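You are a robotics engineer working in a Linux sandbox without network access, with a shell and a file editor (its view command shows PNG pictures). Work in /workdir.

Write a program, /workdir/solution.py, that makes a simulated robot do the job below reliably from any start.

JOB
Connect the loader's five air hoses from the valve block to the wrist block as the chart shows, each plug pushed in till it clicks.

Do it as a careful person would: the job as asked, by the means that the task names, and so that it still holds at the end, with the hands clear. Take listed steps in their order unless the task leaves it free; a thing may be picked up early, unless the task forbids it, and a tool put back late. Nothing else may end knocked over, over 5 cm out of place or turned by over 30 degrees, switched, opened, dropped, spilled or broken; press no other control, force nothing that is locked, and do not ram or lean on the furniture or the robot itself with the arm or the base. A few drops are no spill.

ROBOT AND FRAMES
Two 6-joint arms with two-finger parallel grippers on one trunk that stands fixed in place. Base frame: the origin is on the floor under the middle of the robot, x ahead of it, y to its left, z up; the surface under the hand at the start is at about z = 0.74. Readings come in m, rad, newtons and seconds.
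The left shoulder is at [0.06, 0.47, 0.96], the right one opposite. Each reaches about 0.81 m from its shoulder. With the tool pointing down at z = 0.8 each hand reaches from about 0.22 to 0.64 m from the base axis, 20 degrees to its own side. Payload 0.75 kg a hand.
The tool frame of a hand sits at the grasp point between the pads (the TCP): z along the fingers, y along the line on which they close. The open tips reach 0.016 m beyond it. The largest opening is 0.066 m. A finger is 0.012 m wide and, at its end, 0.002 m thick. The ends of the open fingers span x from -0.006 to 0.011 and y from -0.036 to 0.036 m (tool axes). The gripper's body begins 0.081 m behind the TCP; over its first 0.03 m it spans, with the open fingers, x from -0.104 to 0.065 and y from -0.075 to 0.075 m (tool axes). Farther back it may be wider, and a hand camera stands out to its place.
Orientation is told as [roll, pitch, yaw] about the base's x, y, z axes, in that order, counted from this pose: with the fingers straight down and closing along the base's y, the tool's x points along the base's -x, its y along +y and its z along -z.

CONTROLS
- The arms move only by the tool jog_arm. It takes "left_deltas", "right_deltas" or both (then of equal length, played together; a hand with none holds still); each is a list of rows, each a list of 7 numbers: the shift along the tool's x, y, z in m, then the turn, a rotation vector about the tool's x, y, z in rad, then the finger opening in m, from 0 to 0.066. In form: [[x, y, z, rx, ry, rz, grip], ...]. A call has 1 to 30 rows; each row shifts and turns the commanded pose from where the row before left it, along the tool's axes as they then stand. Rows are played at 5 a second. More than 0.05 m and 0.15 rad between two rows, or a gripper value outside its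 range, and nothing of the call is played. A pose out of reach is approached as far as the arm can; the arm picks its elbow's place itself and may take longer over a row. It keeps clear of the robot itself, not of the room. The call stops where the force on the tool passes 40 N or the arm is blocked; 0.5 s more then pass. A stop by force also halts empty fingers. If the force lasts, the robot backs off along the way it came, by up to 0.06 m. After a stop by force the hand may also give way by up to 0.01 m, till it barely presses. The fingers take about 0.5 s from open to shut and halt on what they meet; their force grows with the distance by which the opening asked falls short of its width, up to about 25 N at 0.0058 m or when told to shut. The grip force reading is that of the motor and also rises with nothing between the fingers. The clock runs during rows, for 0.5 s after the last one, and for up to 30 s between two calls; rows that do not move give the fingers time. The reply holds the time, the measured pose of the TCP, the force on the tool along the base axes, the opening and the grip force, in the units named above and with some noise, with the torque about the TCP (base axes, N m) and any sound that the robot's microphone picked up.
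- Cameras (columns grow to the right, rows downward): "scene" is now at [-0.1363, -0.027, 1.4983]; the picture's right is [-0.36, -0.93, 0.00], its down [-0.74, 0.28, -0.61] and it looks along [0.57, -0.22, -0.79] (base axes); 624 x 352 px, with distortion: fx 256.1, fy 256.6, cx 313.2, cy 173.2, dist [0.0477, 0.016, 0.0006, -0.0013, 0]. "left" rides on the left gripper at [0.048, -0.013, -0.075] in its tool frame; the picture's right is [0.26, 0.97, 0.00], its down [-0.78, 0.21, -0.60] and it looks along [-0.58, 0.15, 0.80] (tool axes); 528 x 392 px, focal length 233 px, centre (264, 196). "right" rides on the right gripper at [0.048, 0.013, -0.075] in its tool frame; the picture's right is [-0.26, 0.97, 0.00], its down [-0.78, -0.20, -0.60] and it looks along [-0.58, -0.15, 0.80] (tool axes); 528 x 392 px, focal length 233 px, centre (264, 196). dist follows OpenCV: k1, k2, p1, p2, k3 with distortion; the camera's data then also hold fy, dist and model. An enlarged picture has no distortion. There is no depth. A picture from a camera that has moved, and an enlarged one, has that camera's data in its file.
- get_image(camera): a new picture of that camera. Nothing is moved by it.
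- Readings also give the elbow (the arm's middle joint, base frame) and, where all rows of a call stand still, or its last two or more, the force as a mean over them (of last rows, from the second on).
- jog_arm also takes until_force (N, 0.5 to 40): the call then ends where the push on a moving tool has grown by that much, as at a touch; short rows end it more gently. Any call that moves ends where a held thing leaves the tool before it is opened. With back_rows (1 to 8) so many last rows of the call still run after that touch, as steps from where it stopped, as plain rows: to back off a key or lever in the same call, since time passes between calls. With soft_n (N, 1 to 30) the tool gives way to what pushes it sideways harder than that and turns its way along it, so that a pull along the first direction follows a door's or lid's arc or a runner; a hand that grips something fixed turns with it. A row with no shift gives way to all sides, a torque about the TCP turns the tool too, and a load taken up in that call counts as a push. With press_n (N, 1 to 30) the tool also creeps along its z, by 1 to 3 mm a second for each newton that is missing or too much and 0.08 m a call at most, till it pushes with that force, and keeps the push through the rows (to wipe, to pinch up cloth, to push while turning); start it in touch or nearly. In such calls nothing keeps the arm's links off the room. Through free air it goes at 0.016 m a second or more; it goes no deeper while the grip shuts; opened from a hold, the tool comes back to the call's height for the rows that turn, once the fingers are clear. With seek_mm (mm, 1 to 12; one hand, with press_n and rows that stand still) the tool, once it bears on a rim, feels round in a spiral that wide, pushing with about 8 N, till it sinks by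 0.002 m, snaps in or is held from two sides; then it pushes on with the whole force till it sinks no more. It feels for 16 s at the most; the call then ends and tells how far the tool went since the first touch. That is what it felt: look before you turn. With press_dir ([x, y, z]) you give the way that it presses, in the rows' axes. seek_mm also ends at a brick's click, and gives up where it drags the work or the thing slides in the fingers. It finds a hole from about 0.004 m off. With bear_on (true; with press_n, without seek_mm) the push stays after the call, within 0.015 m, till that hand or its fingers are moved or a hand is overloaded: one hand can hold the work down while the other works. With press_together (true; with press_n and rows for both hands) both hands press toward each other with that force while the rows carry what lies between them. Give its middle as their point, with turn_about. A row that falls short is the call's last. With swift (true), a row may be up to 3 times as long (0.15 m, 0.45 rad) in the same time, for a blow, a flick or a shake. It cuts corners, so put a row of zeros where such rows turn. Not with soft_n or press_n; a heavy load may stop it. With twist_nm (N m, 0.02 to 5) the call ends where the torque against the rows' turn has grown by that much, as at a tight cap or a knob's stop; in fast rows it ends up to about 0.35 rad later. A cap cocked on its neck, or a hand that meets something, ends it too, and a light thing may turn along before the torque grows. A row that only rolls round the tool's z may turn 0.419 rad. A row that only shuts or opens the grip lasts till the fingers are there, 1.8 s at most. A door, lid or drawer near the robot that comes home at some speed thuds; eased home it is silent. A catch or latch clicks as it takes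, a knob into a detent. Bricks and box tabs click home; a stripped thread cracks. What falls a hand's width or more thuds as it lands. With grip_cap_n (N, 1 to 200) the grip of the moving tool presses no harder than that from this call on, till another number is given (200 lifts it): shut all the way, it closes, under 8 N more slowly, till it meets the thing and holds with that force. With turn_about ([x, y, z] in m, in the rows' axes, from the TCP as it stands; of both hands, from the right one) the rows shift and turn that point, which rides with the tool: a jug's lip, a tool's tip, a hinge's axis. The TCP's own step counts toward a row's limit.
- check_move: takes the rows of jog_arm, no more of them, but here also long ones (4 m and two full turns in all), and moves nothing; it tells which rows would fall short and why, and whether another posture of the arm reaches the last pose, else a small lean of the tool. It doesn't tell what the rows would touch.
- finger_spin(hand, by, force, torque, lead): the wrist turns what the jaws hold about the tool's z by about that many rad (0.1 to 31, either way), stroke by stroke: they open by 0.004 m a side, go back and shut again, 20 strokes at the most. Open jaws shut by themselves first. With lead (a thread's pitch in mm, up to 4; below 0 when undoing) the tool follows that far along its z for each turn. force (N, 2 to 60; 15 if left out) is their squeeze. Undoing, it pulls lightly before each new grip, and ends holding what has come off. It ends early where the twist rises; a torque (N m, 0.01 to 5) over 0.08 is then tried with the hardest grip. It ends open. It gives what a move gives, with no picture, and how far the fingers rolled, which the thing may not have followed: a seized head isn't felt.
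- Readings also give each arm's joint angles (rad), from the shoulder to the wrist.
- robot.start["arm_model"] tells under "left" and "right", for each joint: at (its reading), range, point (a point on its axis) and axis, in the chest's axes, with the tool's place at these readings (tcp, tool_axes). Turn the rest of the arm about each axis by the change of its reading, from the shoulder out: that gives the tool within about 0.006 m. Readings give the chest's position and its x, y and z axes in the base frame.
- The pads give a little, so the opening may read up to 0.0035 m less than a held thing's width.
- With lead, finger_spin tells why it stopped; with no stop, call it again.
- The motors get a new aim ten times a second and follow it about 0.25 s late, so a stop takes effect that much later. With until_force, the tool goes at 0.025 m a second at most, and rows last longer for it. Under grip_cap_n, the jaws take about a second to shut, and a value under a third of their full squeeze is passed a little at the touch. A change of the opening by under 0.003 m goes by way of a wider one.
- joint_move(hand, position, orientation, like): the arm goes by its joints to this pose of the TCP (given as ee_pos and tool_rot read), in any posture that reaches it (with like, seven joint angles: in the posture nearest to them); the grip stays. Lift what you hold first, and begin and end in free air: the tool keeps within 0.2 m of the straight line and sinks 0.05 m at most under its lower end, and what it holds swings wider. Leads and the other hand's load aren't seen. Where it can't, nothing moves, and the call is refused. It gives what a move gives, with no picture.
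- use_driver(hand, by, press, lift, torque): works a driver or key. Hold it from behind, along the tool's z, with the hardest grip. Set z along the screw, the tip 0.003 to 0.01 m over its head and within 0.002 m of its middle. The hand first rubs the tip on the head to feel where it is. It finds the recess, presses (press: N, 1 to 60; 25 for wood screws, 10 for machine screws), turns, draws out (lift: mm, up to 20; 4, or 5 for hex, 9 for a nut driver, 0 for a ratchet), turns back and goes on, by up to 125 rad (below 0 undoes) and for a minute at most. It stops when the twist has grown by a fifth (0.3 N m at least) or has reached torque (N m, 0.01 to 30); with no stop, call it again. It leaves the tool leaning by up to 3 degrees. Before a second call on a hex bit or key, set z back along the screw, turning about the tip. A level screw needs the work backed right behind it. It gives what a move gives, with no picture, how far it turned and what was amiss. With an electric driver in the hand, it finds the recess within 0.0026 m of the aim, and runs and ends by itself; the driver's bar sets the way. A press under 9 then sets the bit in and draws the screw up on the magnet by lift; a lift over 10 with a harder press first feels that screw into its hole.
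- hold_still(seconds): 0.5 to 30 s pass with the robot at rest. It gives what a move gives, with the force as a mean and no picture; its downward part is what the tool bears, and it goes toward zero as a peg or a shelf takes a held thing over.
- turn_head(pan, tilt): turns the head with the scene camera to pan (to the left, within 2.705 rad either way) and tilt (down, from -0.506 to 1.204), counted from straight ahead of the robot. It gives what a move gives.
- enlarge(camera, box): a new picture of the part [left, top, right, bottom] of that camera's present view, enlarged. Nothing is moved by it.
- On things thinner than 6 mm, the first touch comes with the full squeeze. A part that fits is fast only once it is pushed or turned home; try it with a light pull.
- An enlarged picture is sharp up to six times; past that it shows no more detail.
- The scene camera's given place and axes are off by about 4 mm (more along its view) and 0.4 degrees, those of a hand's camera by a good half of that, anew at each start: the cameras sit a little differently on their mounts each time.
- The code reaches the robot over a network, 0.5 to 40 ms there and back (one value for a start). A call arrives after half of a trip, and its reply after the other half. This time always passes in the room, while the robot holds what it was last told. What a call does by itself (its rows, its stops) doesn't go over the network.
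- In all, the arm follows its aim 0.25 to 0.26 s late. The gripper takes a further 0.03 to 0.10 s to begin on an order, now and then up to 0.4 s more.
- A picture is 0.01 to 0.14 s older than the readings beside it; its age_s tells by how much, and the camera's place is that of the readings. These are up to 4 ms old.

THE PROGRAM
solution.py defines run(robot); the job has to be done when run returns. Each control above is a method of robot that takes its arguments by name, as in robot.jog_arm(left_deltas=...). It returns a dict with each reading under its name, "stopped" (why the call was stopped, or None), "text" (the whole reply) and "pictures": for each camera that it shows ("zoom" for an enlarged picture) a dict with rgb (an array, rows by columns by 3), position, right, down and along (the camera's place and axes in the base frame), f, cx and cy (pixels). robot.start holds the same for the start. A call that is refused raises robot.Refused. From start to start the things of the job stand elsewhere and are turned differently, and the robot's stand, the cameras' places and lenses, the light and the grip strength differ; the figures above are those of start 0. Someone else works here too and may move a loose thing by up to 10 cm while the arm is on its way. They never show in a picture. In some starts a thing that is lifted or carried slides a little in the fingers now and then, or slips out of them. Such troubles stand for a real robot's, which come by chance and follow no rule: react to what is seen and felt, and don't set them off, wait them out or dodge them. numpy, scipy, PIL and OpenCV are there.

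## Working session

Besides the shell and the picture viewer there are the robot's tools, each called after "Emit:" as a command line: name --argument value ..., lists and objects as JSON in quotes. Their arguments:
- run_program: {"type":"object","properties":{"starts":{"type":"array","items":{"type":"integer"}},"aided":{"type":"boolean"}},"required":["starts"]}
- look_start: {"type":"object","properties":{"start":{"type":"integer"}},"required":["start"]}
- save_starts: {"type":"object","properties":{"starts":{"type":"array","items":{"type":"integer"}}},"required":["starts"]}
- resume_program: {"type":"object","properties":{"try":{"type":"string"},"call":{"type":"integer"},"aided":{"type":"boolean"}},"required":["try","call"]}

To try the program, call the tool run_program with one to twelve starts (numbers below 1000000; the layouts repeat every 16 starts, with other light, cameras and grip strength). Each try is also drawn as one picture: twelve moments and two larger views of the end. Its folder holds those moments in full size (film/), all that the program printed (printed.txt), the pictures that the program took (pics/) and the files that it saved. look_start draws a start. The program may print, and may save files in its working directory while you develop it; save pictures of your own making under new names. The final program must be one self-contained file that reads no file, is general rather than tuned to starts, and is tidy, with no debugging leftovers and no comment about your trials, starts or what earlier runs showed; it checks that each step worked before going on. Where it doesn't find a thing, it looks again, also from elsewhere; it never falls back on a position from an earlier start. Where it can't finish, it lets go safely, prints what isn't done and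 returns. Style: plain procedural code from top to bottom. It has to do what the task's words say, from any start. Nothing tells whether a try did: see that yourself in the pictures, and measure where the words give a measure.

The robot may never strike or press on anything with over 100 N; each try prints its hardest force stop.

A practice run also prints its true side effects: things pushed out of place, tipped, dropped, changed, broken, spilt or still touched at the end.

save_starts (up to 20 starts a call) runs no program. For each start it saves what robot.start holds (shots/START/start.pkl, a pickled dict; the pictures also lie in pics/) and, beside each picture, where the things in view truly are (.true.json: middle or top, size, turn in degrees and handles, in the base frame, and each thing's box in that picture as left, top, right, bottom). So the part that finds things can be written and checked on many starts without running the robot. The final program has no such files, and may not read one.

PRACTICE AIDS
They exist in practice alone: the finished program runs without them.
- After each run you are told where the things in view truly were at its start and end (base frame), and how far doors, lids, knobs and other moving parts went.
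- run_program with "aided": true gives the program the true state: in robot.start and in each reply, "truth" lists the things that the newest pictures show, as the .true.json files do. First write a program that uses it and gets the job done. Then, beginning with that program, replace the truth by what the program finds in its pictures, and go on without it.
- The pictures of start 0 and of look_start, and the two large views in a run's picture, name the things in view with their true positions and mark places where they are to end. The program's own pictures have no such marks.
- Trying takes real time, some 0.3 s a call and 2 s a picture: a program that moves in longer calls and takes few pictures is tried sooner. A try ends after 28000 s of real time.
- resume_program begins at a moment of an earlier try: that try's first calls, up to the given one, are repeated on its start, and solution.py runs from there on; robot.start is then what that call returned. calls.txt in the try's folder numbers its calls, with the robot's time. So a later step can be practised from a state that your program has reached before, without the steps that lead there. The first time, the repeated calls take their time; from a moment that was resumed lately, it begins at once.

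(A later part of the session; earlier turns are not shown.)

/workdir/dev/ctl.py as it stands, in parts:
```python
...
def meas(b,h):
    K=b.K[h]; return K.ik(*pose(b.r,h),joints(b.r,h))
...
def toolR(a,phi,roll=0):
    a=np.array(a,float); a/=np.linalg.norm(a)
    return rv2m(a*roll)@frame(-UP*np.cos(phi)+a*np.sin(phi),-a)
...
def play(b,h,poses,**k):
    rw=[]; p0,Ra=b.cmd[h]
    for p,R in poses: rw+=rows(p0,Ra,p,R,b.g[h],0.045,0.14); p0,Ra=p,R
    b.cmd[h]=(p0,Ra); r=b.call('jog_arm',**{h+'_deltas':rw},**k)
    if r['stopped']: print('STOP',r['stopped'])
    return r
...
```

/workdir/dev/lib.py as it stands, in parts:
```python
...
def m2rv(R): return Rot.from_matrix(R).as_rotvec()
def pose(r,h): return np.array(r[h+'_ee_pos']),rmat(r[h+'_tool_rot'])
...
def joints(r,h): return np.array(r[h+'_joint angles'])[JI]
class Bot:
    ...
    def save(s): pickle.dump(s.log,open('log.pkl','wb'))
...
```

Emit:
run_program --starts '[0]'

```text
start 0: the program ran to its end; ended at 111 s after 47 calls; force stops 0; side effects: none; picture: runs/012_start0/film.png
truly, at the start (base frame, m): green air hose middle [0.325, -0.167, 0.744]; green hose plug middle [0.371, 0.058, 0.748], turned 50.0 degrees; green hose plug middle [0.315, -0.397, 0.748], turned 116.0 degrees; blue air hose middle [0.239, -0.004, 0.744]; blue hose plug middle [0.282, -0.231, 0.748], turned 21.0 degrees; white air hose middle [0.28, -0.101, 0.75]; white hose plug middle [0.307, 0.124, 0.748], turned 165.0 degrees; white hose plug middle [0.323, -0.323, 0.748], turned 21.0 degrees; red air hose middle [0.421, -0.021, 0.745]; red hose plug middle [0.478, 0.203, 0.748], turned 27.0 degrees; red hose plug middle [0.361, -0.243, 0.748], turned 106.0 degrees; yellow air hose middle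 [0.435, -0.074, 0.743]; yellow hose plug middle [0.403, 0.154, 0.748], turned 53.0 degrees; yellow hose plug middle [0.443, -0.3, 0.748], turned 36.0 degrees; new cartridge middle [0.385, -0.5, 0.77], turned 90.0 degrees
truly, at the end (base frame, m): green air hose middle [0.325, -0.167, 0.744]; green hose plug middle [0.371, 0.058, 0.748], turned 50.0 degrees; green hose plug middle [0.315, -0.397, 0.748], turned 116.0 degrees; blue air hose middle [0.239, -0.004, 0.744]; blue hose plug middle [0.282, -0.231, 0.748], turned 21.0 degrees; white air hose middle [0.28, -0.101, 0.75]; white hose plug middle [0.307, 0.124, 0.748], turned 165.0 degrees; white hose plug middle [0.323, -0.323, 0.748], turned 21.0 degrees; red air hose middle [0.421, -0.021, 0.745]; red hose plug middle [0.478, 0.203, 0.748], turned 27.0 degrees; red hose plug middle [0.361, -0.243, 0.748], turned 106.0 degrees; yellow air hose middle [0.435, -0.074, 0.743]; yellow hose plug middle [0.403, 0.154, 0.748], turned 53.0 degrees; yellow hose plug middle [0.443, -0.3, 0.748], turned 36.0 degrees; clamp nut middle [0.415, -0.64, 0.87], turned -90.0 degrees; new cartridge middle [0.385, -0.5, 0.77], turned 90.0 degrees
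4  17.7] tau [ 0.13 -0.05 -1.7  -0.12 -0.81  0.13] 
right all+0.05 q [ 797.  434. 1853. -770.  596. 1455.] o [  7.6   9.2   0.5 -22.6  -2.6  19.6] tau [ 0.47 -0.23 -2.01 -0.31 -0.96 -0.04] 
right all+0.03 q [ 789.  436. 1861. -799.  577. 1451.] o [ -4.3 -12.4  12.5 -14.1  -3.6   3.6] tau [-0.66 -0.01  1.76  0.06  0.95 -0.12] 
right all+0.02 q [ 779.  429. 1875. -815.  567. 1441.] o [ -4.4 -15.2   9.2  -8.   -3.    3.7] tau [-0.19 -0.85  0.7   0.11  0.59  0.02] 
right all+0.01 q [ 771.  421. 1876. -812.  565. 1424.] o [ -6.7 -17.7  17.8 -20.6 -11.7  10.6] tau [-0.85 -1.33  1.16 -0.14  1.05 -0.16] 
right all+0.00 q [ 760.  410. 1891. -830.  549. 1416.] o [ -6.  -16.8  13.3 -13.   -5.2   8.1] tau [-0.93 -0.91  1.67  0.07  1.19 -0.05] 
right all-0.01 q [ 748.  400. 1897. -830.  541. 1400.] o [ -3.9 -16.8  17.3 -23.4  -7.3  15. ] tau [-1.29 -1.22  1.29 -0.02  1.16 -0.04] 
right all-0.02 q [ 742.  391. 1909. -848.  532. 1398.] o [ -7.9 -17.8  15.1 -15.3  -8.4   6.4] tau [-0.65 -0.64  1.74  0.12  1.02 -0.05] 
right all-0.03 q [ 731.  383. 1917. -863.  522. 1387.] o [ -6.2 -19.6  16.7  -9.7  -8.4   7.9] tau [-0.84 -0.42  1.91  0.22  1.07  0.03] 
right all-0.02 q [ 731.  383. 1917. -849.  525. 1394.] o [  3.6  -9.6   6.9 -13.6  -1.5  10.2] tau [ 0.04 -0.78 -0.24 -0.07  0.11 -0.02] 
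right all-0.01 q [ 740.  383. 1917. -844.  532. 1398.] o [ 4.4 -0.  -2.6 -9.5  1.5 16.1] tau [ 0.51 -0.41 -1.59 -0.09 -0.7   0.11] 
right all+0.00 q [ 751.  388. 1904. -835.  544. 1411.] o [ 3.7  5.8 -0.4 -7.6 -0.5 13.3] tau [ 0.62  0.5  -1.35 -0.08 -0.83  0.08] 
right all+0.01 q [ 760.  395. 1895. -818.  559. 1421.] o [  4.8   8.2  -0.9 -15.1  -4.8  14.1] tau [ 0.55  0.57 -0.74 -0.03 -0.67  0.02] 
right all+0.02 q [ 768.  406. 1886. -805.  564. 1427.] o [  6.6   7.4  -1.8 -18.3  -0.   17.7] tau [ 0.73 -0.13 -1.76 -0.21 -0.89 -0.04] 
right hold q [ 768.  406. 1883. -802.  564. 1424.] o [  6.4   7.1   0.5 -20.8  -0.6  20.5] tau [ 0.75  0.07 -1.69 -0.22 -0.92 -0.05] 
right dither q [ 761.  397. 1894. -854.  538. 1429.] o [ 2.2 -2.6  2.5  1.4  1.4 -1.8] tau [ 0.26 -0.24  0.6   0.15  0.28  0.  ] 
right dither q [ 743.  395. 1899. -823.  546. 1423.] o [  1.   -3.4   3.7 -14.9  -0.5   5.1] tau [ 0.01 -0.28  0.08 -0.11  0.16 -0.1 ] 
right dither q [ 745.  397. 1910. -820.  531. 1434.] o [ 2.6 -5.   2.  -7.9  0.2  5.3] tau [-0.07 -0.81 -0.72 -0.13 -0.1  -0.01] 
right dither q [ 768.  405. 1898. -829.  561. 1428.] o [ -0.4  -4.    8.6 -17.2  -3.1  16.1] tau [ 0.03 -0.08  0.5   0.1   0.25 -0.  ]
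```

```bash
cd /workdir && cat runs/012_start0/printed.txt
```

```text
left init q [ 948.  500.  948.   -1. 1716.  942.] o [-0.6  0.5 -0.7  2.2  0.7 -0.3] tau [-0.47 -0.09 -0.59 -0.26 -0.53 -0.02] 
left arrive q [ 940.  627. 1453. -678.  798. 1359.] o [ -4.1   5.8  14.6 -18.3 -11.5  16.2] tau [-0.55  1.74  1.34  0.26  0.33  0.06] 
left all+0.04 q [ 975.  669. 1428. -657.  828. 1408.] o [ 1.3  4.1 -0.   1.  -1.   7.1] tau [ 0.66 -0.37 -2.21 -0.14 -1.34  0.13] 
left all-0.04 q [ 896.  615. 1497. -730.  748. 1335.] o [ -0.6 -22.   10.3  -6.5  -1.3  -0.6] tau [-1.02 -1.04  1.64  0.01  1.43 -0.07] 
left all+0.04 q [ 973.  666. 1439. -662.  822. 1410.] o [  3.    6.9 -10.7   5.6   4.3   5.2] tau [ 0.56 -0.45 -2.17 -0.17 -1.27  0.12] 
left all+0.05 q [ 979.  673. 1431. -651.  830. 1421.] o [  6.9  10.  -13.5   4.8   7.    4. ] tau [ 0.39  0.02 -1.21  0.   -0.93  0.11] 
left all+0.03 q [ 970.  673. 1432. -666.  819. 1409.] o [-3.8 -9.7  5.9  0.3 -1.9 -4.4] tau [-0.36  0.07  1.35  0.02  0.85 -0.15] 
left all+0.02 q [ 959.  672. 1442. -676.  808. 1405.] o [ -3.4 -19.3   5.6  -0.4  -1.3 -10.5] tau [-1.54 -0.87  1.77 -0.19  1.62 -0.16] 
left all+0.01 q [ 951.  662. 1453. -691.  800. 1394.] o [ -5.6 -18.5   4.8   4.9  -3.6  -8.8] tau [-0.74 -0.34  2.04  0.19  1.47 -0.04] 
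left all+0.00 q [ 939.  652. 1458. -688.  793. 1374.] o [ -3.6 -18.5   9.3  -7.7  -6.4   0.8] tau [-0.85 -1.03  1.21  0.03  1.21 -0.03] 
left all-0.01 q [ 933.  643. 1468. -703.  784. 1374.] o [ -6.7 -19.8   9.4  -3.2  -7.2  -9.3] tau [-0.7  -0.69  1.59 -0.04  1.35 -0.16] 
left all-0.02 q [ 922.  630. 1486. -716.  765. 1365.] o [ -5.9 -16.9   2.    0.1   2.  -10.6] tau [-1.01 -1.05  1.62 -0.11  1.45 -0.18] 
left all-0.03 q [ 911.  623. 1487. -717.  763. 1347.] o [ -5.2 -20.3  10.6  -8.9  -6.3  -2.1] tau [-1.11 -1.2   1.25 -0.1   1.27 -0.08] 
left all-0.02 q [ 911.  624. 1486. -712.  769. 1351.] o [  4.8 -10.5   2.1  -4.3  -2.3   3.4] tau [ 0.5  -1.25 -0.99 -0.09 -0.22  0.02] 
left all-0.01 q [ 922.  624. 1483. -702.  777. 1355.] o [ 3.6 -0.6 -5.5 -4.3 -0.6 10.1] tau [ 0.78 -0.96 -2.01 -0.12 -1.11  0.11] 
left all+0.00 q [ 932.  624. 1479. -698.  783. 1372.] o [  4.2   8.9 -10.9   2.3   3.2   2.6] tau [ 0.7  -0.71 -2.23 -0.18 -1.21  0.13] 
left all+0.01 q [ 943.  634. 1464. -684.  796. 1379.] o [ 3.1  9.  -5.8 -1.5  0.7  5.6] tau [ 0.66 -0.14 -2.14 -0.18 -1.35  0.08] 
left all+0.02 q [ 955.  641. 1462. -684.  803. 1399.] o [  0.7  11.8 -14.6   8.1   3.6  -4.7] tau [ 0.52  0.13 -1.88 -0.12 -1.28  0.1 ] 
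left hold q [ 956.  643. 1457. -683.  807. 1400.] o [-0.3  9.7 -9.4  6.7 -0.4 -4.8] tau [ 0.4  -0.36 -1.8  -0.18 -1.05  0.07] 
left dither q [ 935.  638. 1469. -695.  781. 1373.] o [ 1.6 -5.7  5.4 -0.4  0.6  5.8] tau [-0.01  0.14  0.97  0.28  0.49  0.09] 
left dither q [ 950.  646. 1460. -708.  784. 1377.] o [-0.9 -3.2  0.6 -0.3 -3.9 -1.6] tau [ 0.33 -0.17 -0.49 -0.06 -0.27  0.  ] 
left dither q [ 913.  636. 1464. -701.  777. 1375.] o [-0.3 -4.9 -8.8 -2.1  4.1 -3.1] tau [-0.24 -0.24 -0.36 -0.06 -0.08  0.09] 
left dither q [ 939.  649. 1465. -684.  780. 1380.] o [ 1.  -5.7  1.1  2.1 -0.4 -1.2] tau [ 0.28 -0.55  0.46  0.21  0.41  0.08] 
right init q [  73. -384. 2095.   12. 1434.   71.] o [ 10.1   2.4  -6.7 -12.4   1.2  11.8] tau [-0.19 -0.19 -0.06 -0.21  0.13 -0.06] 
right arrive q [ 752.  380. 1914. -820.  546. 1406.] o [  2.4  13.9  -9.6 -22.9  -2.7  19.1] tau [ 0.56  0.   -1.79 -0.2  -1.01  0.01] 
right all+0.04 q [ 791.  425. 1868. -793.  584. 1450.] o [  3.1   8.6  -4.  -10.   -0.4  14.8] tau [ 0.57  0.18 -1.94 -0.11 -1.07  0.12] 
right all-0.04 q [ 714.  372. 1925. -860.  510. 1365.] o [  0.2 -18.7  19.2 -23.1  -5.9  19.6] tau [-0.46 -0.62  1.89  0.15  1.02 -0.06] 
right all+0.04 q [ 792.  425. 1864. -789.  583. 1447.] o [  2.2   8.   -0.3 -13.9   0.4  17.7] tau [ 0.13 -0.05 -1.7  -0.12 -0.81  0.13] 
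right all+0.05 q [ 797.  434. 1853. -770.  596. 1455.] o [  7.6   9.2   0.5 -22.6  -2.6  19.6] tau [ 0.47 -0.23 -2.01 -0.31 -0.96 -0.04] 
right all+0.03 q [ 789.  436. 1861. -799.  577. 1451.] o [ -4.3 -12.4  12.5 -14.1  -3.6   3.6] tau [-0.66 -0.01  1.76  0.06  0.95 -0.12] 
right all+0.02 q [ 779.  429. 1875. -815.  567. 1441.] o [ -4.4 -15.2   9.2  -8.   -3.    3.7] tau [-0.19 -0.85  0.7   0.11  0.59  0.02] 
right all+0.01 q [ 771.  421. 1876. -812.  565. 1424.] o [ -6.7 -17.7  17.8 -20.6 -11.7  10.6] tau [-0.85 -1.33  1.16 -0.14  1.05 -0.16] 
right all+0.00 q [ 760.  410. 1891. -830.  549. 1416.] o [ -6.  -16.8  13.3 -13.   -5.2   8.1] tau [-0.93 -0.91  1.67  0.07  1.19 -0.05] 
right all-0.01 q [ 748.  400. 1897. -830.  541. 1400.] o [ -3.9 -16.8  17.3 -23.4  -7.3  15. ] tau [-1.29 -1.22  1.29 -0.02  1.16 -0.04] 
right all-0.02 q [ 742.  391. 1909. -848.  532. 1398.] o [ -7.9 -17.8  15.1 -15.3  -8.4   6.4] tau [-0.65 -0.64  1.74  0.12  1.02 -0.05] 
right all-0.03 q [ 731.  383. 1917. -863.  522. 1387.] o [ -6.2 -19.6  16.7  -9.7  -8.4   7.9] tau [-0.84 -0.42  1.91  0.22  1.07  0.03] 
right all-0.02 q [ 731.  383. 1917. -849.  525. 1394.] o [  3.6  -9.6   6.9 -13.6  -1.5  10.2] tau [ 0.04 -0.78 -0.24 -0.07  0.11 -0.02] 
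right all-0.01 q [ 740.  383. 1917. -844.  532. 1398.] o [ 4.4 -0.  -2.6 -9.5  1.5 16.1] tau [ 0.51 -0.41 -1.59 -0.09 -0.7   0.11] 
right all+0.00 q [ 751.  388. 1904. -835.  544. 1411.] o [ 3.7  5.8 -0.4 -7.6 -0.5 13.3] tau [ 0.62  0.5  -1.35 -0.08 -0.83  0.08] 
right all+0.01 q [ 760.  395. 1895. -818.  559. 1421.] o [  4.8   8.2  -0.9 -15.1  -4.8  14.1] tau [ 0.55  0.57 -0.74 -0.03 -0.67  0.02] 
right all+0.02 q [ 768.  406. 1886. -805.  564. 1427.] o [  6.6   7.4  -1.8 -18.3  -0.   17.7] tau [ 0.73 -0.13 -1.76 -0.21 -0.89 -0.04] 
right hold q [ 768.  406. 1883. -802.  564. 1424.] o [  6.4   7.1   0.5 -20.8  -0.6  20.5] tau [ 0.75  0.07 -1.69 -0.22 -0.92 -0.05] 
right dither q [ 761.  397. 1894. -854.  538. 1429.] o [ 2.2 -2.6  2.5  1.4  1.4 -1.8] tau [ 0.26 -0.24  0.6   0.15  0.28  0.  ] 
right dither q [ 743.  395. 1899. -823.  546. 1423.] o [  1.   -3.4   3.7 -14.9  -0.5   5.1] tau [ 0.01 -0.28  0.08 -0.11  0.16 -0.1 ] 
right dither q [ 745.  397. 1910. -820.  531. 1434.] o [ 2.6 -5.   2.  -7.9  0.2  5.3] tau [-0.07 -0.81 -0.72 -0.13 -0.1  -0.01] 
right dither q [ 768.  405. 1898. -829.  561. 1428.] o [ -0.4  -4.    8.6 -17.2  -3.1  16.1] tau [ 0.03 -0.08  0.5   0.1   0.25 -0.  ] 
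```

```bash
cd /workdir && cat > tmp/an8.py <<'EOF'
import sys; sys.path.insert(0,'dev')
from ctl import *
D=pickle.load(open('runs/012_start0/D.pkl','rb')); log=pickle.load(open('runs/012_start0/log.pkl','rb'))
L=[l for l in log if l[0] in('jog_arm','hold_still')]
print(log[0][2]['arm_model']['left'])
for (h,tag,q,o,tau,j) in D:
    print(h[0],tag.ljust(9),'meas-j',np.round((q-j)*1e3,1),'o(j)',np.round((o+q-j)*1e3,1))
EOF
python3 tmp/an8.py
```

```text
{'at': [0.94771, 0.50039, 0.0, 0.94789, 0.00087, 1.71618, 0.94213], 'range': [[-3.05433, 3.05433], [-1.81514, 1.22173], [0.0, 0.0], [0.03491, 3.10669], [-3.05433, 3.05433], [-1.8326, 2.19911], [-3.05433, 3.05433]], 'point': [[0.06, 0.47, -0.0481], [0.06, 0.47, 0.0], [0.06, 0.47, 0.0], [0.1745, 0.3107, 0.2346], [0.2903, 0.1495, 0.2591], [0.3482, 0.0689, 0.2713], [0.3468, 0.0708, 0.1666]], 'axis': [[0.0, 0.0, -1.0], [0.8121, 0.5835, 0.0], [0.0, 0.0, 0.0], [0.8121, 0.5835, 0.0], [-0.5792, 0.806, -0.1222], [0.8121, 0.5835, -0.0008], [0.014, -0.0182, 0.9997]], 'slides': [False, False, False, False, False, False, False], 'tcp': [0.3455, 0.0725, 0.0716], 'tool_axes': [[-0.9999, 0.0049, 0.0133], [0.0051, 0.9998, 0.0181], [-0.0132, 0.0182, -0.9997]]}
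l init      meas-j [ 0.1 -0.7 -0.3 -0.7  0.4  0.2] o(j) [-0.5 -0.3 -1.   1.5  1.1 -0.2]
l arrive    meas-j [-1.1 -0.7  1.2 -0.7 -0.9 -1.4] o(j) [ -5.1   5.2  15.8 -19.  -12.4  14.8]
l all+0.04  meas-j [ 0.6  1.1 -1.2 -1.   1.7 -0.3] o(j) [ 1.9  5.2 -1.2  0.   0.6  6.8]
l all-0.04  meas-j [-0.5  1.2 -1.6  1.5  0.9 -1.6] o(j) [ -1.1 -20.8   8.8  -5.   -0.4  -2.2]
l all+0.04  meas-j [ 0.9 -0.7  0.5 -0.6 -1.6  1.5] o(j) [  3.9   6.2 -10.2   5.    2.6   6.8]
l all+0.05  meas-j [-0.1  1.2 -1.7  0.2  0.6 -0.2] o(j) [  6.9  11.2 -15.2   5.    7.6   3.8]
l all+0.03  meas-j [ 0.7  0.9 -1.1  0.7 -0.4  1.2] o(j) [-3.1 -8.8  4.8  1.  -2.4 -3.2]
l all+0.02  meas-j [ 1.2  0.4 -0.9 -0.5 -0.   0.3] o(j) [ -2.1 -18.8   4.8  -1.   -1.4 -10.2]
l all+0.01  meas-j [ 0.4  0.7  0.9  0.1 -0.7  0.6] o(j) [ -5.1 -17.8   5.8   5.   -4.4  -8.2]
l all+0.00  meas-j [ 0.5  0.7 -0.6 -0.3  1.1 -0. ] o(j) [ -3.1 -17.8   8.8  -8.   -5.4   0.8]
l all-0.01  meas-j [ 0.5 -1.   0.3  0.3 -0.2  0.1] o(j) [ -6.1 -20.8   9.8  -3.   -7.4  -9.2]
l all-0.02  meas-j [-0.3 -1.9  1.8 -0.1 -1.4  0.4] o(j) [ -6.1 -18.8   3.8   0.    0.6 -10.2]
l all-0.03  meas-j [ 0.1  0.5  0.1 -1.1 -1.1  0.9] o(j) [ -5.1 -19.8  10.8 -10.   -7.4  -1.2]
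l all-0.02  meas-j [ 0.   0.7 -1.4  2.3  0.9 -1.6] o(j) [ 4.9 -9.8  0.8 -2.  -1.4  1.8]
l all-0.01  meas-j [ 0.2  0.7 -0.8  1.3  0.2  0.6] o(j) [ 3.9  0.2 -6.2 -3.  -0.4 10.8]
l all+0.00  meas-j [-0.3  1.3 -1.3 -0.2  1.5  0.2] o(j) [  3.9  10.2 -12.2   2.    4.6   2.8]
l all+0.01  meas-j [-1.3  0.2  0.6 -0.5 -2.  -1.8] o(j) [ 1.9  9.2 -5.2 -2.  -1.4  3.8]
l all+0.02  meas-j [ 0.1 -0.7  3.3 -2.1 -3.   1.5] o(j) [  0.9  11.2 -11.2   6.    0.6  -3.2]
l hold      meas-j [ 0.2 -0.5  0.2 -0.6  1.   1.6] o(j) [-0.1  9.2 -9.2  6.   0.6 -3.2]
l dither    meas-j [ 0.5  0.5 -1.2  1.4  0.7 -1.4] o(j) [ 2.1 -5.1  4.2  1.1  1.3  4.4]
l dither    meas-j [ 0.8 -0.1 -0.9  0.6  0.3 -0.2] o(j) [-0.1 -3.3 -0.3  0.4 -3.6 -1.8]
l dither    meas-j [-0.1 -1.1  1.1  0.8 -0.9 -0.2] o(j) [-0.4 -6.  -7.7 -1.3  3.2 -3.4]
l dither    meas-j [-0.   0.3 -0.6 -0.4  0.4  0.5] o(j) [ 1.  -5.4  0.5  1.7 -0.  -0.7]
r init      meas-j [ 0.1  0.3 -0.6  0.5  0.8  0.6] o(j) [ 10.2   2.7  -7.3 -11.9   2.   12.5]
r arrive    meas-j [ 0.   0.6 -1.4 -0.2  1.5  0.6] o(j) [  2.4  14.5 -11.  -23.   -1.3  19.6]
r all+0.04  meas-j [ 0.3 -1.2 -0.  -2.1 -0.9  2.8] o(j) [  3.4   7.5  -4.  -12.   -1.3  17.6]
r all-0.04  meas-j [ 0.3  0.2 -0.2  0.1 -0.4  0.1] o(j) [  0.4 -18.5  19.  -23.   -6.3  19.6]
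r all+0.04  meas-j [ 0.2 -0.6  2.3 -2.1  0.4  3.9] o(j) [  2.4   7.5   2.  -16.    0.7  21.6]
r all+0.05  meas-j [-1.1 -0.7  1.5 -0.4 -0.7 -1. ] o(j) [  6.4   8.5   2.  -23.   -3.3  18.6]
r all+0.03  meas-j [-0.2  0.9 -0.5 -1.  -0.7  1. ] o(j) [ -4.6 -11.5  12.  -15.   -4.3   4.6]
r all+0.02  meas-j [ 0.8  0.6 -1.3 -2.1  2.7  0.9] o(j) [ -3.6 -14.5   8.  -10.   -0.3   4.6]
r all+0.01  meas-j [1.1 0.2 0.2 0.6 1.4 0.1] o(j) [ -5.6 -17.5  18.  -20.  -10.3  10.6]
r all+0.00  meas-j [-0.6  0.3  0.7  0.9 -1.1 -0.5] o(j) [ -6.6 -16.5  14.  -12.   -6.3   7.6]
r all-0.01  meas-j [-0.7 -0.8  1.7 -2.7  0.1  4.6] o(j) [ -4.6 -17.5  19.  -26.   -7.3  19.6]
r all-0.02  meas-j [ 0.3  0.3 -0.1 -1.7  0.2  2.2] o(j) [ -7.6 -17.5  15.  -17.   -8.3   8.6]
r all-0.03  meas-j [-0.3 -0.9  1.2 -1.4  0.1  0.8] o(j) [ -6.6 -20.5  18.  -11.   -8.3   8.6]
r all-0.02  meas-j [-0.2  1.1  1.   0.6  0.3 -0.6] o(j) [  3.4  -8.5   8.  -13.   -1.3   9.6]
r all-0.01  meas-j [ 0.   1.5  0.6 -2.6  0.2  2.5] o(j) [  4.4   1.5  -2.  -12.    1.7  18.6]
r all+0.00  meas-j [ 0.8  0.7  0.3  0.6 -0.8 -0.7] o(j) [ 4.4  6.5 -0.  -7.  -1.3 12.6]
r all+0.01  meas-j [ 0.7  1.3 -0.1  1.   1.6 -0.4] o(j) [  5.4   9.5  -1.  -14.   -3.3  13.6]
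r all+0.02  meas-j [-0.2 -1.   0.8 -1.8 -0.2  0.9] o(j) [  6.4   6.5  -1.  -20.   -0.3  18.6]
r hold      meas-j [ 0.  -0.6  0.5  0.8  0.3 -1.9] o(j) [  6.4   6.5   1.  -20.   -0.3  18.6]
r dither    meas-j [ 0.3  1.   0.  -1.7 -0.3  4.6] o(j) [ 2.5 -1.6  2.5 -0.3  1.2  2.8]
r dither    meas-j [-0.6  0.8  1.6 -2.7  0.4  4.1] o(j) [  0.3  -2.6   5.4 -17.6  -0.1   9.2]
r dither    meas-j [ 0.3 -0.8  0.8  1.8 -1.1 -1.5] o(j) [ 2.9 -5.8  2.8 -6.1 -0.8  3.8]
r dither    meas-j [ 0.3  0.3 -0.9  2.   1.5 -0.9] o(j) [ -0.1  -3.7   7.6 -15.2  -1.7  15.2]
```

```bash
cd /workdir && cat > solution.py <<'EOF'
import sys; sys.path.insert(0,'/workdir/dev')
from ctl import *
def run(robot):
    b=Bot(robot); b.K={h:Kin(robot.start,h) for h in('left','right')}; D=[]
    def rec(h,tag):
        r=b.r; q=joints(r,h); p,R=pose(r,h)
        o=b.K[h].ik(*b.cmd[h],q)-q; D.append((h,tag,q,o))
        print(h[0],tag.ljust(7),np.round(q*1e3).astype(int),'o',np.round(o*1e3).astype(int),'dp',np.round((p-b.cmd[h][0])*1e3,1),np.round(m2rv(R@b.cmd[h][1].T)*1e3).astype(int),r[h+'_force'])
    try:
        b.go('right',[0.30,-0.45,1.02],R0)
        h='left'; K=b.K[h]
        R=toolR([1,0,0],0.6); p=np.array([0.46,0.08,0.85])
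        b.go(h,p,R,g=0.0)
        q0=K.ik(p,R,meas(b,h)); s=np.array([1,1,-1,1,1,1])
        for rep in range(6):
            play(b,h,[K.fk(q0-0.04*s)[:2]]*2); play(b,h,[K.fk(q0)[:2]]*3); rec(h,'same')
        for rep in range(5):
            play(b,h,[K.fk(q0)[:2]]*3); rec(h,'zero')
        for rep in range(4):
            play(b,h,[K.fk(q0-0.04*s)[:2]]*2+[K.fk(q0-0.004*s*i)[:2] for i in range(9,-1,-1)]); rec(h,'slow')
        for rep in range(12):
            play(b,h,[K.fk(q0+0.002*s*(rep+1))[:2]]); rec(h,'tiny')
    finally: b.save(); pickle.dump(D,open('D.pkl','wb'))
EOF
```

```text
(no output)
```

Emit:
run_program --starts '[0]' --aided true

```text
start 0: the program ran to its end; ended at 44 s after 35 calls; force stops 0; side effects: none; picture: runs/013_start0/film.png
truly, at the start (base frame, m): green air hose middle [0.325, -0.167, 0.744]; green hose plug middle [0.371, 0.058, 0.748], turned 50.0 degrees; green hose plug middle [0.315, -0.397, 0.748], turned 116.0 degrees; blue air hose middle [0.239, -0.004, 0.744]; blue hose plug middle [0.282, -0.231, 0.748], turned 21.0 degrees; white air hose middle [0.28, -0.101, 0.75]; white hose plug middle [0.307, 0.124, 0.748], turned 165.0 degrees; white hose plug middle [0.323, -0.323, 0.748], turned 21.0 degrees; red air hose middle [0.421, -0.021, 0.745]; red hose plug middle [0.478, 0.203, 0.748], turned 27.0 degrees; red hose plug middle [0.361, -0.243, 0.748], turned 106.0 degrees; yellow air hose middle [0.435, -0.074, 0.743]; yellow hose plug middle [0.403, 0.154, 0.748], turned 53.0 degrees; yellow hose plug middle [0.443, -0.3, 0.748], turned 36.0 degrees; new cartridge middle [0.385, -0.5, 0.77], turned 90.0 degrees
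truly, at the end (base frame, m): green air hose middle [0.325, -0.167, 0.744]; green hose plug middle [0.371, 0.058, 0.748], turned 50.0 degrees; green hose plug middle [0.315, -0.397, 0.748], turned 116.0 degrees; blue air hose middle [0.239, -0.004, 0.744]; blue hose plug middle [0.282, -0.231, 0.748], turned 21.0 degrees; white air hose middle [0.28, -0.101, 0.75]; white hose plug middle [0.307, 0.124, 0.748], turned 165.0 degrees; white hose plug middle [0.323, -0.323, 0.748], turned 21.0 degrees; red air hose middle [0.421, -0.021, 0.745]; red hose plug middle [0.478, 0.203, 0.748], turned 27.0 degrees; red hose plug middle [0.361, -0.243, 0.748], turned 106.0 degrees; yellow air hose middle [0.435, -0.074, 0.743]; yellow hose plug middle [0.403, 0.154, 0.748], turned 53.0 degrees; yellow hose plug middle [0.443, -0.3, 0.748], turned 36.0 degrees; clamp nut middle [0.415, -0.64, 0.87], turned -90.0 degrees; new cartridge middle [0.385, -0.5, 0.77], turned 90.0 degrees
91  787 1367] o [-1 10 -9 -5  0  8] dp [-1.8  1.   2.2] [ 2  3 -4] [-4.4, 6.9, 2.6]
l same    [ 935  632 1470 -700  787 1368] o [ 1  1 -2  4  0  7] dp [0.5 0.8 0.8] [ 4 -2 -6] [-4.3, 5.8, 1.8]
l zero    [ 935  632 1468 -698  787 1368] o [1 1 0 2 0 7] dp [0.6 0.7 0.9] [ 4 -2 -6] [-4.9, 6.8, 1.2]
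l zero    [ 935  632 1468 -698  787 1368] o [1 1 0 2 0 7] dp [0.7 0.5 0.9] [ 4 -2 -4] [-4.0, 5.7, 1.8]
l zero    [ 935  632 1468 -698  787 1368] o [1 1 0 2 0 7] dp [0.8 0.4 1. ] [ 2 -2 -5] [-4.2, 5.2, 1.7]
l zero    [ 935  632 1466 -698  787 1368] o [1 1 2 2 0 7] dp [0.9 0.3 1. ] [ 2 -4 -5] [-3.7, 4.4, 1.1]
l zero    [ 935  632 1466 -698  787 1368] o [1 1 2 2 0 7] dp [1.2 0.3 1.4] [ 2 -4 -5] [-3.1, 4.9, 0.8]
l slow    [ 930  625 1473 -696  787 1368] o [ 6  8 -5  0  0  7] dp [1.7 3.3 2.2] [ 2 -1  1] [-3.0, 6.1, 0.4]
l slow    [ 932  625 1475 -700  787 1370] o [ 4  8 -7  4  0  5] dp [1.4 2.8 2.5] [ 4 -4 -1] [-3.9, 6.3, 1.2]
l slow    [ 930  623 1477 -698  785 1374] o [ 6 10 -9  2  2  1] dp [1.7 3.5 2.8] [-2 -2  3] [-4.3, 7.5, 1.5]
l slow    [ 930  621 1480 -698  784 1372] o [  6  12 -12   2   3   3] dp [1.1 3.8 2.7] [ 2 -2  1] [-3.4, 6.9, 0.8]
l tiny    [ 934  625 1477 -698  785 1375] o [  4  10 -11   4   4   2] dp [0.5 2.9 2.4] [ 2 -4 -2] [-4.8, 6.6, 0.9]
l tiny    [ 934  625 1477 -698  785 1375] o [  6  12 -13   6   6   4] dp [1.4 3.5 3.1] [ 3 -6 -3] [-4.8, 6.9, 0.8]
l tiny    [ 935  628 1471 -689  789 1377] o [ 7 11 -9 -1  4  4] dp [2.1 3.8 3.2] [-3 -2  2] [-4.5, 6.8, 1.3]
l tiny    [ 937  630 1470 -689  789 1377] o [  7  11 -10   1   6   6] dp [2.  3.6 3.3] [-1 -2 -1] [-4.5, 7.5, 1.2]
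l tiny    [ 941  632 1470 -689  791 1379] o [  5  11 -12   3   6   6] dp [1.1 2.8 3.1] [ 0 -4 -6] [-2.5, 3.3, 2.6]
l tiny    [ 941  637 1463 -682  796 1382] o [ 7  8 -7 -2  3  5] dp [1.8 3.4 1.9] [ 0 -1  3] [-5.0, 6.0, 0.9]
l tiny    [ 944  637 1461 -682  799 1384] o [ 6 10 -7  0  2  5] dp [1.7 3.  2.9] [-1 -2  1] [-3.3, 6.6, 0.8]
l tiny    [ 946  639 1461 -682  799 1389] o [ 6 10 -9  2  4  2] dp [1.8 3.1 3.3] [-4 -2  2] [-1.2, 3.4, 1.0]
l tiny    [ 948  639 1461 -682  799 1391] o [  6  12 -11   4   6   2] dp [1.4 3.  3.9] [-5 -4 -1] [-2.4, 3.1, 1.0]
l tiny    [ 951  642 1459 -682  805 1395] o [  5  11 -11   6   2   0] dp [1.2 3.8 2.6] [ 2 -4  1] [-4.5, 6.6, 1.7]
l tiny    [ 955  644 1459 -682  806 1395] o [  3  11 -13   8   3   2] dp [0.9 3.5 2.5] [ 4 -5 -4] [-3.5, 6.3, 1.8]
l tiny    [ 955  648 1452 -672  808 1395] o [ 5  9 -8  0  3  4] dp [1.6 3.2 2.4] [ 0 -1  1] [-4.7, 6.8, 0.4]
```

```bash
cd /workdir && head -12 runs/013_start0/printed.txt
```

```text
l same    [ 934  628 1470 -695  787 1365] o [ 2  5 -2 -1  0 10] dp [0.5 0.6 2.1] [ 3  0 -6] [-3.8, 6.8, 1.1]
l same    [ 932  623 1475 -693  787 1365] o [ 4 10 -7 -3  0 10] dp [0.5 2.6 3. ] [ 3  0 -2] [-4.3, 7.1, 1.7]
l same    [ 932  627 1473 -693  787 1363] o [ 4  6 -5 -3  0 12] dp [0.7 2.6 1.8] [ 4  1 -2] [-4.1, 7.2, 1.9]
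l same    [ 937  625 1475 -702  789 1370] o [-1  8 -7  6 -2  5] dp [-0.3  1.5  3. ] [ 6 -4 -6] [-4.4, 6.2, 0.4]
l same    [ 937  623 1477 -691  787 1367] o [-1 10 -9 -5  0  8] dp [-1.8  1.   2.2] [ 2  3 -4] [-4.4, 6.9, 2.6]
l same    [ 935  632 1470 -700  787 1368] o [ 1  1 -2  4  0  7] dp [0.5 0.8 0.8] [ 4 -2 -6] [-4.3, 5.8, 1.8]
l zero    [ 935  632 1468 -698  787 1368] o [1 1 0 2 0 7] dp [0.6 0.7 0.9] [ 4 -2 -6] [-4.9, 6.8, 1.2]
l zero    [ 935  632 1468 -698  787 1368] o [1 1 0 2 0 7] dp [0.7 0.5 0.9] [ 4 -2 -4] [-4.0, 5.7, 1.8]
l zero    [ 935  632 1468 -698  787 1368] o [1 1 0 2 0 7] dp [0.8 0.4 1. ] [ 2 -2 -5] [-4.2, 5.2, 1.7]
l zero    [ 935  632 1466 -698  787 1368] o [1 1 2 2 0 7] dp [0.9 0.3 1. ] [ 2 -4 -5] [-3.7, 4.4, 1.1]
l zero    [ 935  632 1466 -698  787 1368] o [1 1 2 2 0 7] dp [1.2 0.3 1.4] [ 2 -4 -5] [-3.1, 4.9, 0.8]
l slow    [ 930  625 1473 -696  787 1368] o [ 6  8 -5  0  0  7] dp [1.7 3.3 2.2] [ 2 -1  1] [-3.0, 6.1, 0.4]
```

```bash
cd /workdir && cat > solution.py <<'EOF'
import sys; sys.path.insert(0,'/workdir/dev')
from ctl import *
def run(robot):
    b=Bot(robot); b.K={h:Kin(robot.start,h) for h in('left','right')}; D=[]
    def rec(h,tag):
        r=b.r; q=joints(r,h); p,R=pose(r,h)
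        o=b.K[h].ik(*b.cmd[h],q)-q; D.append((h,tag,q,o,np.array(r[h+'_force']),np.array(r[h+'_ft_torque']),p,R,r.get(h+'_mean force')))
        print(h[0],tag.ljust(7),'o',np.round(o*1e3).astype(int),'p',np.round(p*1e3,1),r[h+'_force'],r[h+'_ft_torque'],r['stopped'] or '')
    try:
        for h,p in(('right',np.array([0.47,-0.40,0.80])),('left',np.array([0.475,0.09,0.80]))):
            K=b.K[h]; R=toolR([1,0,0],0.5)
            b.go(h,p+[-0.05,0,0.12],R,g=0.0); b.go(h,p,R); q0=K.ik(p,R,meas(b,h))
            for z in(0.775,0.77,0.765,0.76,0.755,0.75,0.745,0.74):
                b.go(h,[p[0],p[1],z],step=0.003); rec(h,'down')
                if b.r[h+'_force'][2]>9: break
            p,R=pose(b.r,h); q0=joints(b.r,h); J=K.fk(q0)[2][:3]; KP=np.array([70,265,227,30,60,20.])
            for F in [(0,0,-10),(0,0,-20),(5,0,-20),(9,0,-20),(0,0,-20),(-5,0,-20),(-9,0,-20),(0,0,-20),(0,5,-20),(0,9,-20),(0,0,-20),(0,-5,-20),(0,-9,-20),(0,0,-25),(0,0,-10),(0,0,-5)]:
                b.go(h,*K.fk(q0+J.T@F/KP)[:2],step=0.006,still=3); rec(h,str(F))
            b.go(h,p+[-0.05,0,0.15],R); b.go(h,[0.30,0.42 if h=='left' else -0.45,1.02],R0)
    finally: b.save(); pickle.dump(D,open('D.pkl','wb'))
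EOF
```

```text
(no output)
```

Emit:
run_program --starts '[0]' --aided true

```text
start 0: the program ran to its end; ended at 88 s after 52 calls; force stops 0; side effects: none; picture: runs/014_start0/film.png
truly, at the start (base frame, m): green air hose middle [0.325, -0.167, 0.744]; green hose plug middle [0.371, 0.058, 0.748], turned 50.0 degrees; green hose plug middle [0.315, -0.397, 0.748], turned 116.0 degrees; blue air hose middle [0.239, -0.004, 0.744]; blue hose plug middle [0.282, -0.231, 0.748], turned 21.0 degrees; white air hose middle [0.28, -0.101, 0.75]; white hose plug middle [0.307, 0.124, 0.748], turned 165.0 degrees; white hose plug middle [0.323, -0.323, 0.748], turned 21.0 degrees; red air hose middle [0.421, -0.021, 0.745]; red hose plug middle [0.478, 0.203, 0.748], turned 27.0 degrees; red hose plug middle [0.361, -0.243, 0.748], turned 106.0 degrees; yellow air hose middle [0.435, -0.074, 0.743]; yellow hose plug middle [0.403, 0.154, 0.748], turned 53.0 degrees; yellow hose plug middle [0.443, -0.3, 0.748], turned 36.0 degrees; new cartridge middle [0.385, -0.5, 0.77], turned 90.0 degrees
truly, at the end (base frame, m): green air hose middle [0.325, -0.167, 0.744]; green hose plug middle [0.371, 0.058, 0.748], turned 50.0 degrees; green hose plug middle [0.315, -0.397, 0.748], turned 116.0 degrees; blue air hose middle [0.239, -0.004, 0.744]; blue hose plug middle [0.282, -0.231, 0.748], turned 21.0 degrees; white air hose middle [0.28, -0.101, 0.75]; white hose plug middle [0.307, 0.124, 0.748], turned 165.0 degrees; white hose plug middle [0.323, -0.323, 0.748], turned 21.0 degrees; red air hose middle [0.421, -0.021, 0.745]; red hose plug middle [0.478, 0.203, 0.748], turned 27.0 degrees; red hose plug middle [0.361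, -0.243, 0.748], turned 106.0 degrees; yellow air hose middle [0.435, -0.074, 0.743]; yellow hose plug middle [0.403, 0.154, 0.748], turned 53.0 degrees; yellow hose plug middle [0.443, -0.3, 0.748], turned 36.0 degrees; clamp nut middle [0.415, -0.64, 0.87], turned -90.0 degrees; new cartridge middle [0.385, -0.5, 0.77], turned 90.0 degrees
, -0.03, -0.01] 
r (0, 0, -10) o [ 5 18 12 -6  4 -4] p [ 469.8 -395.5  758.8] [-4.8, -3.7, 10.2] [0.02, 0.09, 0.02] 
r (0, 0, -5) o [  7  10   7  18  12 -18] p [ 469.9 -395.4  758.8] [-5.7, -2.8, 10.1] [-0.11, 0.11, 0.05] 
l down    o [ -2   9   3 -16  -8  16] p [473.3  87.7 779.7] [-2.5, 3.2, 3.5] [0.07, 0.07, 0.0] 
l down    o [ -2   7   2 -14  -7  13] p [473.5  88.  773.9] [-2.6, 2.7, 2.7] [0.08, 0.07, -0.02] 
l down    o [ -2   5   1 -16  -7  17] p [472.9  88.9 767.4] [-5.3, 5.5, 3.4] [0.1, 0.05, -0.01] 
l down    o [ -2   9   0 -16  -6  14] p [473.6  87.9 764.4] [-3.3, 3.8, 2.9] [0.1, 0.06, 0.0] 
l down    o [ -2   7   1 -16  -6  18] p [472.9  88.7 757.7] [-4.5, 4.3, 3.5] [0.1, 0.08, 0.0] 
l down    o [ -2  17  -1 -19 -11  20] p [473.4  88.5 757.3] [-9.3, 7.7, 8.9] [0.03, 0.11, -0.03] 
l down    o [ -4  26  -3 -16 -18  16] p [473.8  88.3 757.1] [-10.6, 9.1, 14.4] [0.18, 0.25, -0.03] 
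l (0, 0, -10) o [ 2 21 17  9  4  4] p [473.8  88.  757.1] [-0.5, 0.3, 10.7] [0.11, -0.05, 0.04] 
l (0, 0, -20) o [ 3 40 30 19 10  6] p [474.   88.  756.7] [0.2, 1.0, 16.7] [-0.03, -0.17, -0.06] 
l (5, 0, -20) o [-22  38  25   2   6   6] p [474.2  88.3 756.8] [-3.1, -2.7, 18.7] [0.11, 0.13, 0.09] 
l (9, 0, -20) o [-44  36  22 -12   1   7] p [474.4  88.5 756.8] [-11.4, 2.0, 19.6] [-0.01, 0.13, -0.01] 
l (0, 0, -20) o [ 3 40 30 19  8 -1] p [473.8  88.1 756.8] [2.0, -0.9, 15.5] [-0.16, -0.17, -0.05] 
l (-5, 0, -20) o [30 43 36 35 11 -1] p [473.8  87.8 756.7] [8.5, -2.8, 18.1] [0.15, -0.17, -0.12] 
l (-9, 0, -20) o [54 45 42 42 14  4] p [473.6  87.6 756.8] [10.1, 1.7, 16.3] [-0.04, -0.44, -0.12] 
l (0, 0, -20) o [ 3 38 35 12  3  6] p [474.1  88.  756.7] [2.2, -1.8, 18.4] [0.04, 0.04, -0.05] 
l (0, 5, -20) o [-27  43  37  13  22   0] p [474.   88.3 756.6] [0.4, -6.1, 18.4] [-0.24, -0.06, -0.17] 
l (0, 9, -20) o [-48  45  42   9  35   2] p [474.   88.5 756.6] [3.2, -11.2, 15.6] [-0.28, -0.18, -0.13] 
l (0, 0, -20) o [ 3 40 33 15  5  2] p [473.9  88.1 756.8] [-0.3, -0.1, 15.9] [-0.11, -0.17, -0.06] 
l (0, -5, -20) o [35 37 25 19 -7  4] p [474.   87.9 756.9] [3.5, 2.8, 18.9] [0.36, -0.06, 0.08] 
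l (0, -9, -20) o [ 56  37  20  23 -20   4] p [473.9  87.7 757. ] [-0.6, 11.5, 19.5] [0.16, -0.17, -0.13] 
l (0, 0, -25) o [ 5 51 38 22 11  6] p [474.   88.1 756.6] [5.9, -5.1, 20.4] [0.19, -0.1, 0.0] 
l (0, 0, -10) o [ 2 19 20  2 -1  2] p [473.9  88.2 757.1] [0.6, -0.8, 10.3] [0.12, 0.02, 0.06] 
l (0, 0, -5) o [ 2  9 12  0 -5 -1] p [473.7  88.2 757.2] [0.9, -0.7, 5.8] [0.03, 0.05, -0.01]
```

```bash
cd /workdir && head -26 runs/014_start0/printed.txt
```

```text
r down    o [ -8   7  -1 -60   7  50] p [ 468.9 -395.4  776.7] [-4.0, -0.3, 2.7] [-0.1, -0.01, 0.01] 
r down    o [ -8   4  -1 -45   7  36] p [ 469.  -395.7  770.8] [-3.4, -0.2, 3.4] [-0.1, -0.03, 0.02] 
r down    o [ -8   4   0 -31   6  22] p [ 468.8 -396.1  765.6] [-3.9, -0.9, 3.2] [-0.06, -0.01, 0.02] 
r down    o [ -8   4  -2 -33  10  20] p [ 468.5 -395.6  761.1] [-4.6, -1.5, 3.1] [0.03, 0.04, 0.08] 
r down    o [-6 11 -3 -6 12 -6] p [ 469.7 -395.   759. ] [-11.6, -4.0, 12.5] [-0.01, 0.28, 0.09] 
r (0, 0, -10) o [  3  18  10   6  -2 -11] p [ 469.6 -395.3  759. ] [-5.5, -3.6, 13.1] [-0.18, 0.06, -0.05] 
r (0, 0, -20) o [  5  33  22 -29  -3  22] p [ 469.6 -395.8  758.6] [-3.6, -3.8, 16.6] [-0.17, -0.06, -0.1] 
r (5, 0, -20) o [  0  28  15 -37   4  27] p [ 469.8 -395.7  758.6] [-7.1, -3.8, 17.4] [-0.05, 0.16, 0.01] 
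r (9, 0, -20) o [-3 25  5  2 12 -9] p [ 470.  -395.6  758.7] [-11.6, -3.0, 16.5] [0.01, 0.26, 0.04] 
r (0, 0, -20) o [  7  33  22  16  -3 -21] p [ 469.9 -395.7  758.7] [-3.8, -4.9, 18.6] [0.0, 0.14, 0.1] 
r (-5, 0, -20) o [ 14  37  30  76  -8 -81] p [ 469.9 -395.8  758.7] [-1.5, -5.9, 20.0] [-0.01, 0.09, -0.01] 
r (-9, 0, -20) o [ 19  40  37  50 -13 -56] p [ 469.6 -395.9  758.7] [1.4, -4.8, 16.7] [-0.21, -0.26, -0.08] 
r (0, 0, -20) o [  9  33  22  11   1 -13] p [ 469.8 -395.7  758.6] [-4.3, -3.7, 17.8] [-0.13, 0.06, 0.0] 
r (0, 5, -20) o [ 38  33  20   5 -11  -4] p [ 469.6 -395.8  758.6] [-3.5, -8.5, 17.4] [-0.29, -0.02, -0.08] 
r (0, 9, -20) o [ 62  32  18 -16 -22  10] p [ 469.4 -395.9  758.4] [-3.6, -15.4, 15.6] [-0.5, -0.15, -0.13] 
r (0, 0, -20) o [ 9 33 22  2  4 -2] p [ 469.8 -395.7  758.6] [-1.7, -4.0, 16.1] [-0.07, 0.01, 0.0] 
r (0, -5, -20) o [-22  34  26 -33  16  24] p [ 469.7 -395.7  758.6] [-3.4, 1.1, 15.3] [-0.03, -0.06, -0.08] 
r (0, -9, -20) o [-48  35  26   1  24 -13] p [ 470.  -395.6  758.7] [-2.5, 6.4, 15.6] [0.2, 0.05, 0.04] 
r (0, 0, -25) o [  5  41  27 -30  -6  17] p [ 469.6 -395.9  758.6] [-3.5, -3.6, 18.7] [-0.06, -0.03, -0.01] 
r (0, 0, -10) o [ 5 18 12 -6  4 -4] p [ 469.8 -395.5  758.8] [-4.8, -3.7, 10.2] [0.02, 0.09, 0.02] 
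r (0, 0, -5) o [  7  10   7  18  12 -18] p [ 469.9 -395.4  758.8] [-5.7, -2.8, 10.1] [-0.11, 0.11, 0.05] 
l down    o [ -2   9   3 -16  -8  16] p [473.3  87.7 779.7] [-2.5, 3.2, 3.5] [0.07, 0.07, 0.0] 
l down    o [ -2   7   2 -14  -7  13] p [473.5  88.  773.9] [-2.6, 2.7, 2.7] [0.08, 0.07, -0.02] 
l down    o [ -2   5   1 -16  -7  17] p [472.9  88.9 767.4] [-5.3, 5.5, 3.4] [0.1, 0.05, -0.01] 
l down    o [ -2   9   0 -16  -6  14] p [473.6  87.9 764.4] [-3.3, 3.8, 2.9] [0.1, 0.06, 0.0] 
l down    o [ -2   7   1 -16  -6  18] p [472.9  88.7 757.7] [-4.5, 4.3, 3.5] [0.1, 0.08, 0.0] 
```

```bash
cd /workdir && cat > tmp/an9.py <<'EOF'
import sys; sys.path.insert(0,'dev')
from ctl import *
D=pickle.load(open('runs/014_start0/D.pkl','rb')); log=pickle.load(open('runs/014_start0/log.pkl','rb'))
for hh in('left','right'):
  K=Kin(log[0][2],hh); O=[];T=[];Js=[];Fs=[];Ts=[]
  for (h,tag,q,o,F,M,p,R,Fm) in D:
    if h!=hh or (tag=='down' and F[2]<8): continue
    J=K.fk(q)[2]; F=np.array(Fm) if Fm is not None else F
    O.append(o); T.append(-J.T@np.r_[F,M]); Js.append(J); Fs.append(F); Ts.append(M)
  O=np.array(O);T=np.array(T)
  print(hh,q)
  for i in range(6):
    A=np.c_[O[:,i],np.ones(len(O))]; x,res=np.linalg.lstsq(A,T[:,i],rcond=None)[:2]
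    A2=np.c_[T[:,i],np.ones(len(O))]; x2=np.linalg.lstsq(A2,O[:,i],rcond=None)[0]
    print(i,'kp',round(x[0]),round(1/x2[0]),'mid',round(x2[1]*1e3,1),'res Nm',np.round(np.std(A@x-T[:,i]),2),'corr',np.round(np.corrcoef(O[:,i],T[:,i])[0,1],2))
EOF
python3 tmp/an9.py
```

```text
left [ 0.874  0.831  1.407 -0.627  0.672  1.34 ]
0 kp 77 78 mid 0.6 res Nm 0.23 corr 0.99
1 kp 255 272 mid 2.8 res Nm 0.74 corr 0.97
2 kp 219 237 mid 6.4 res Nm 0.82 corr 0.96
3 kp 45 47 mid -10.0 res Nm 0.14 corr 0.98
4 kp 92 104 mid 0.6 res Nm 0.43 corr 0.94
5 kp 1 117 mid 4.3 res Nm 0.06 corr 0.1
right [ 0.874  0.831  1.407 -0.627  0.672  1.34 ]
0 kp 76 77 mid -11.7 res Nm 0.16 corr 1.0
1 kp 164 174 mid -2.5 res Nm 0.37 corr 0.97
2 kp 184 189 mid 12.2 res Nm 0.3 corr 0.99
3 kp 1 7 mid -5.5 res Nm 0.05 corr 0.28
4 kp 82 90 mid 13.1 res Nm 0.29 corr 0.96
5 kp 0 -43 mid -7.3 res Nm 0.05 corr -0.04
```

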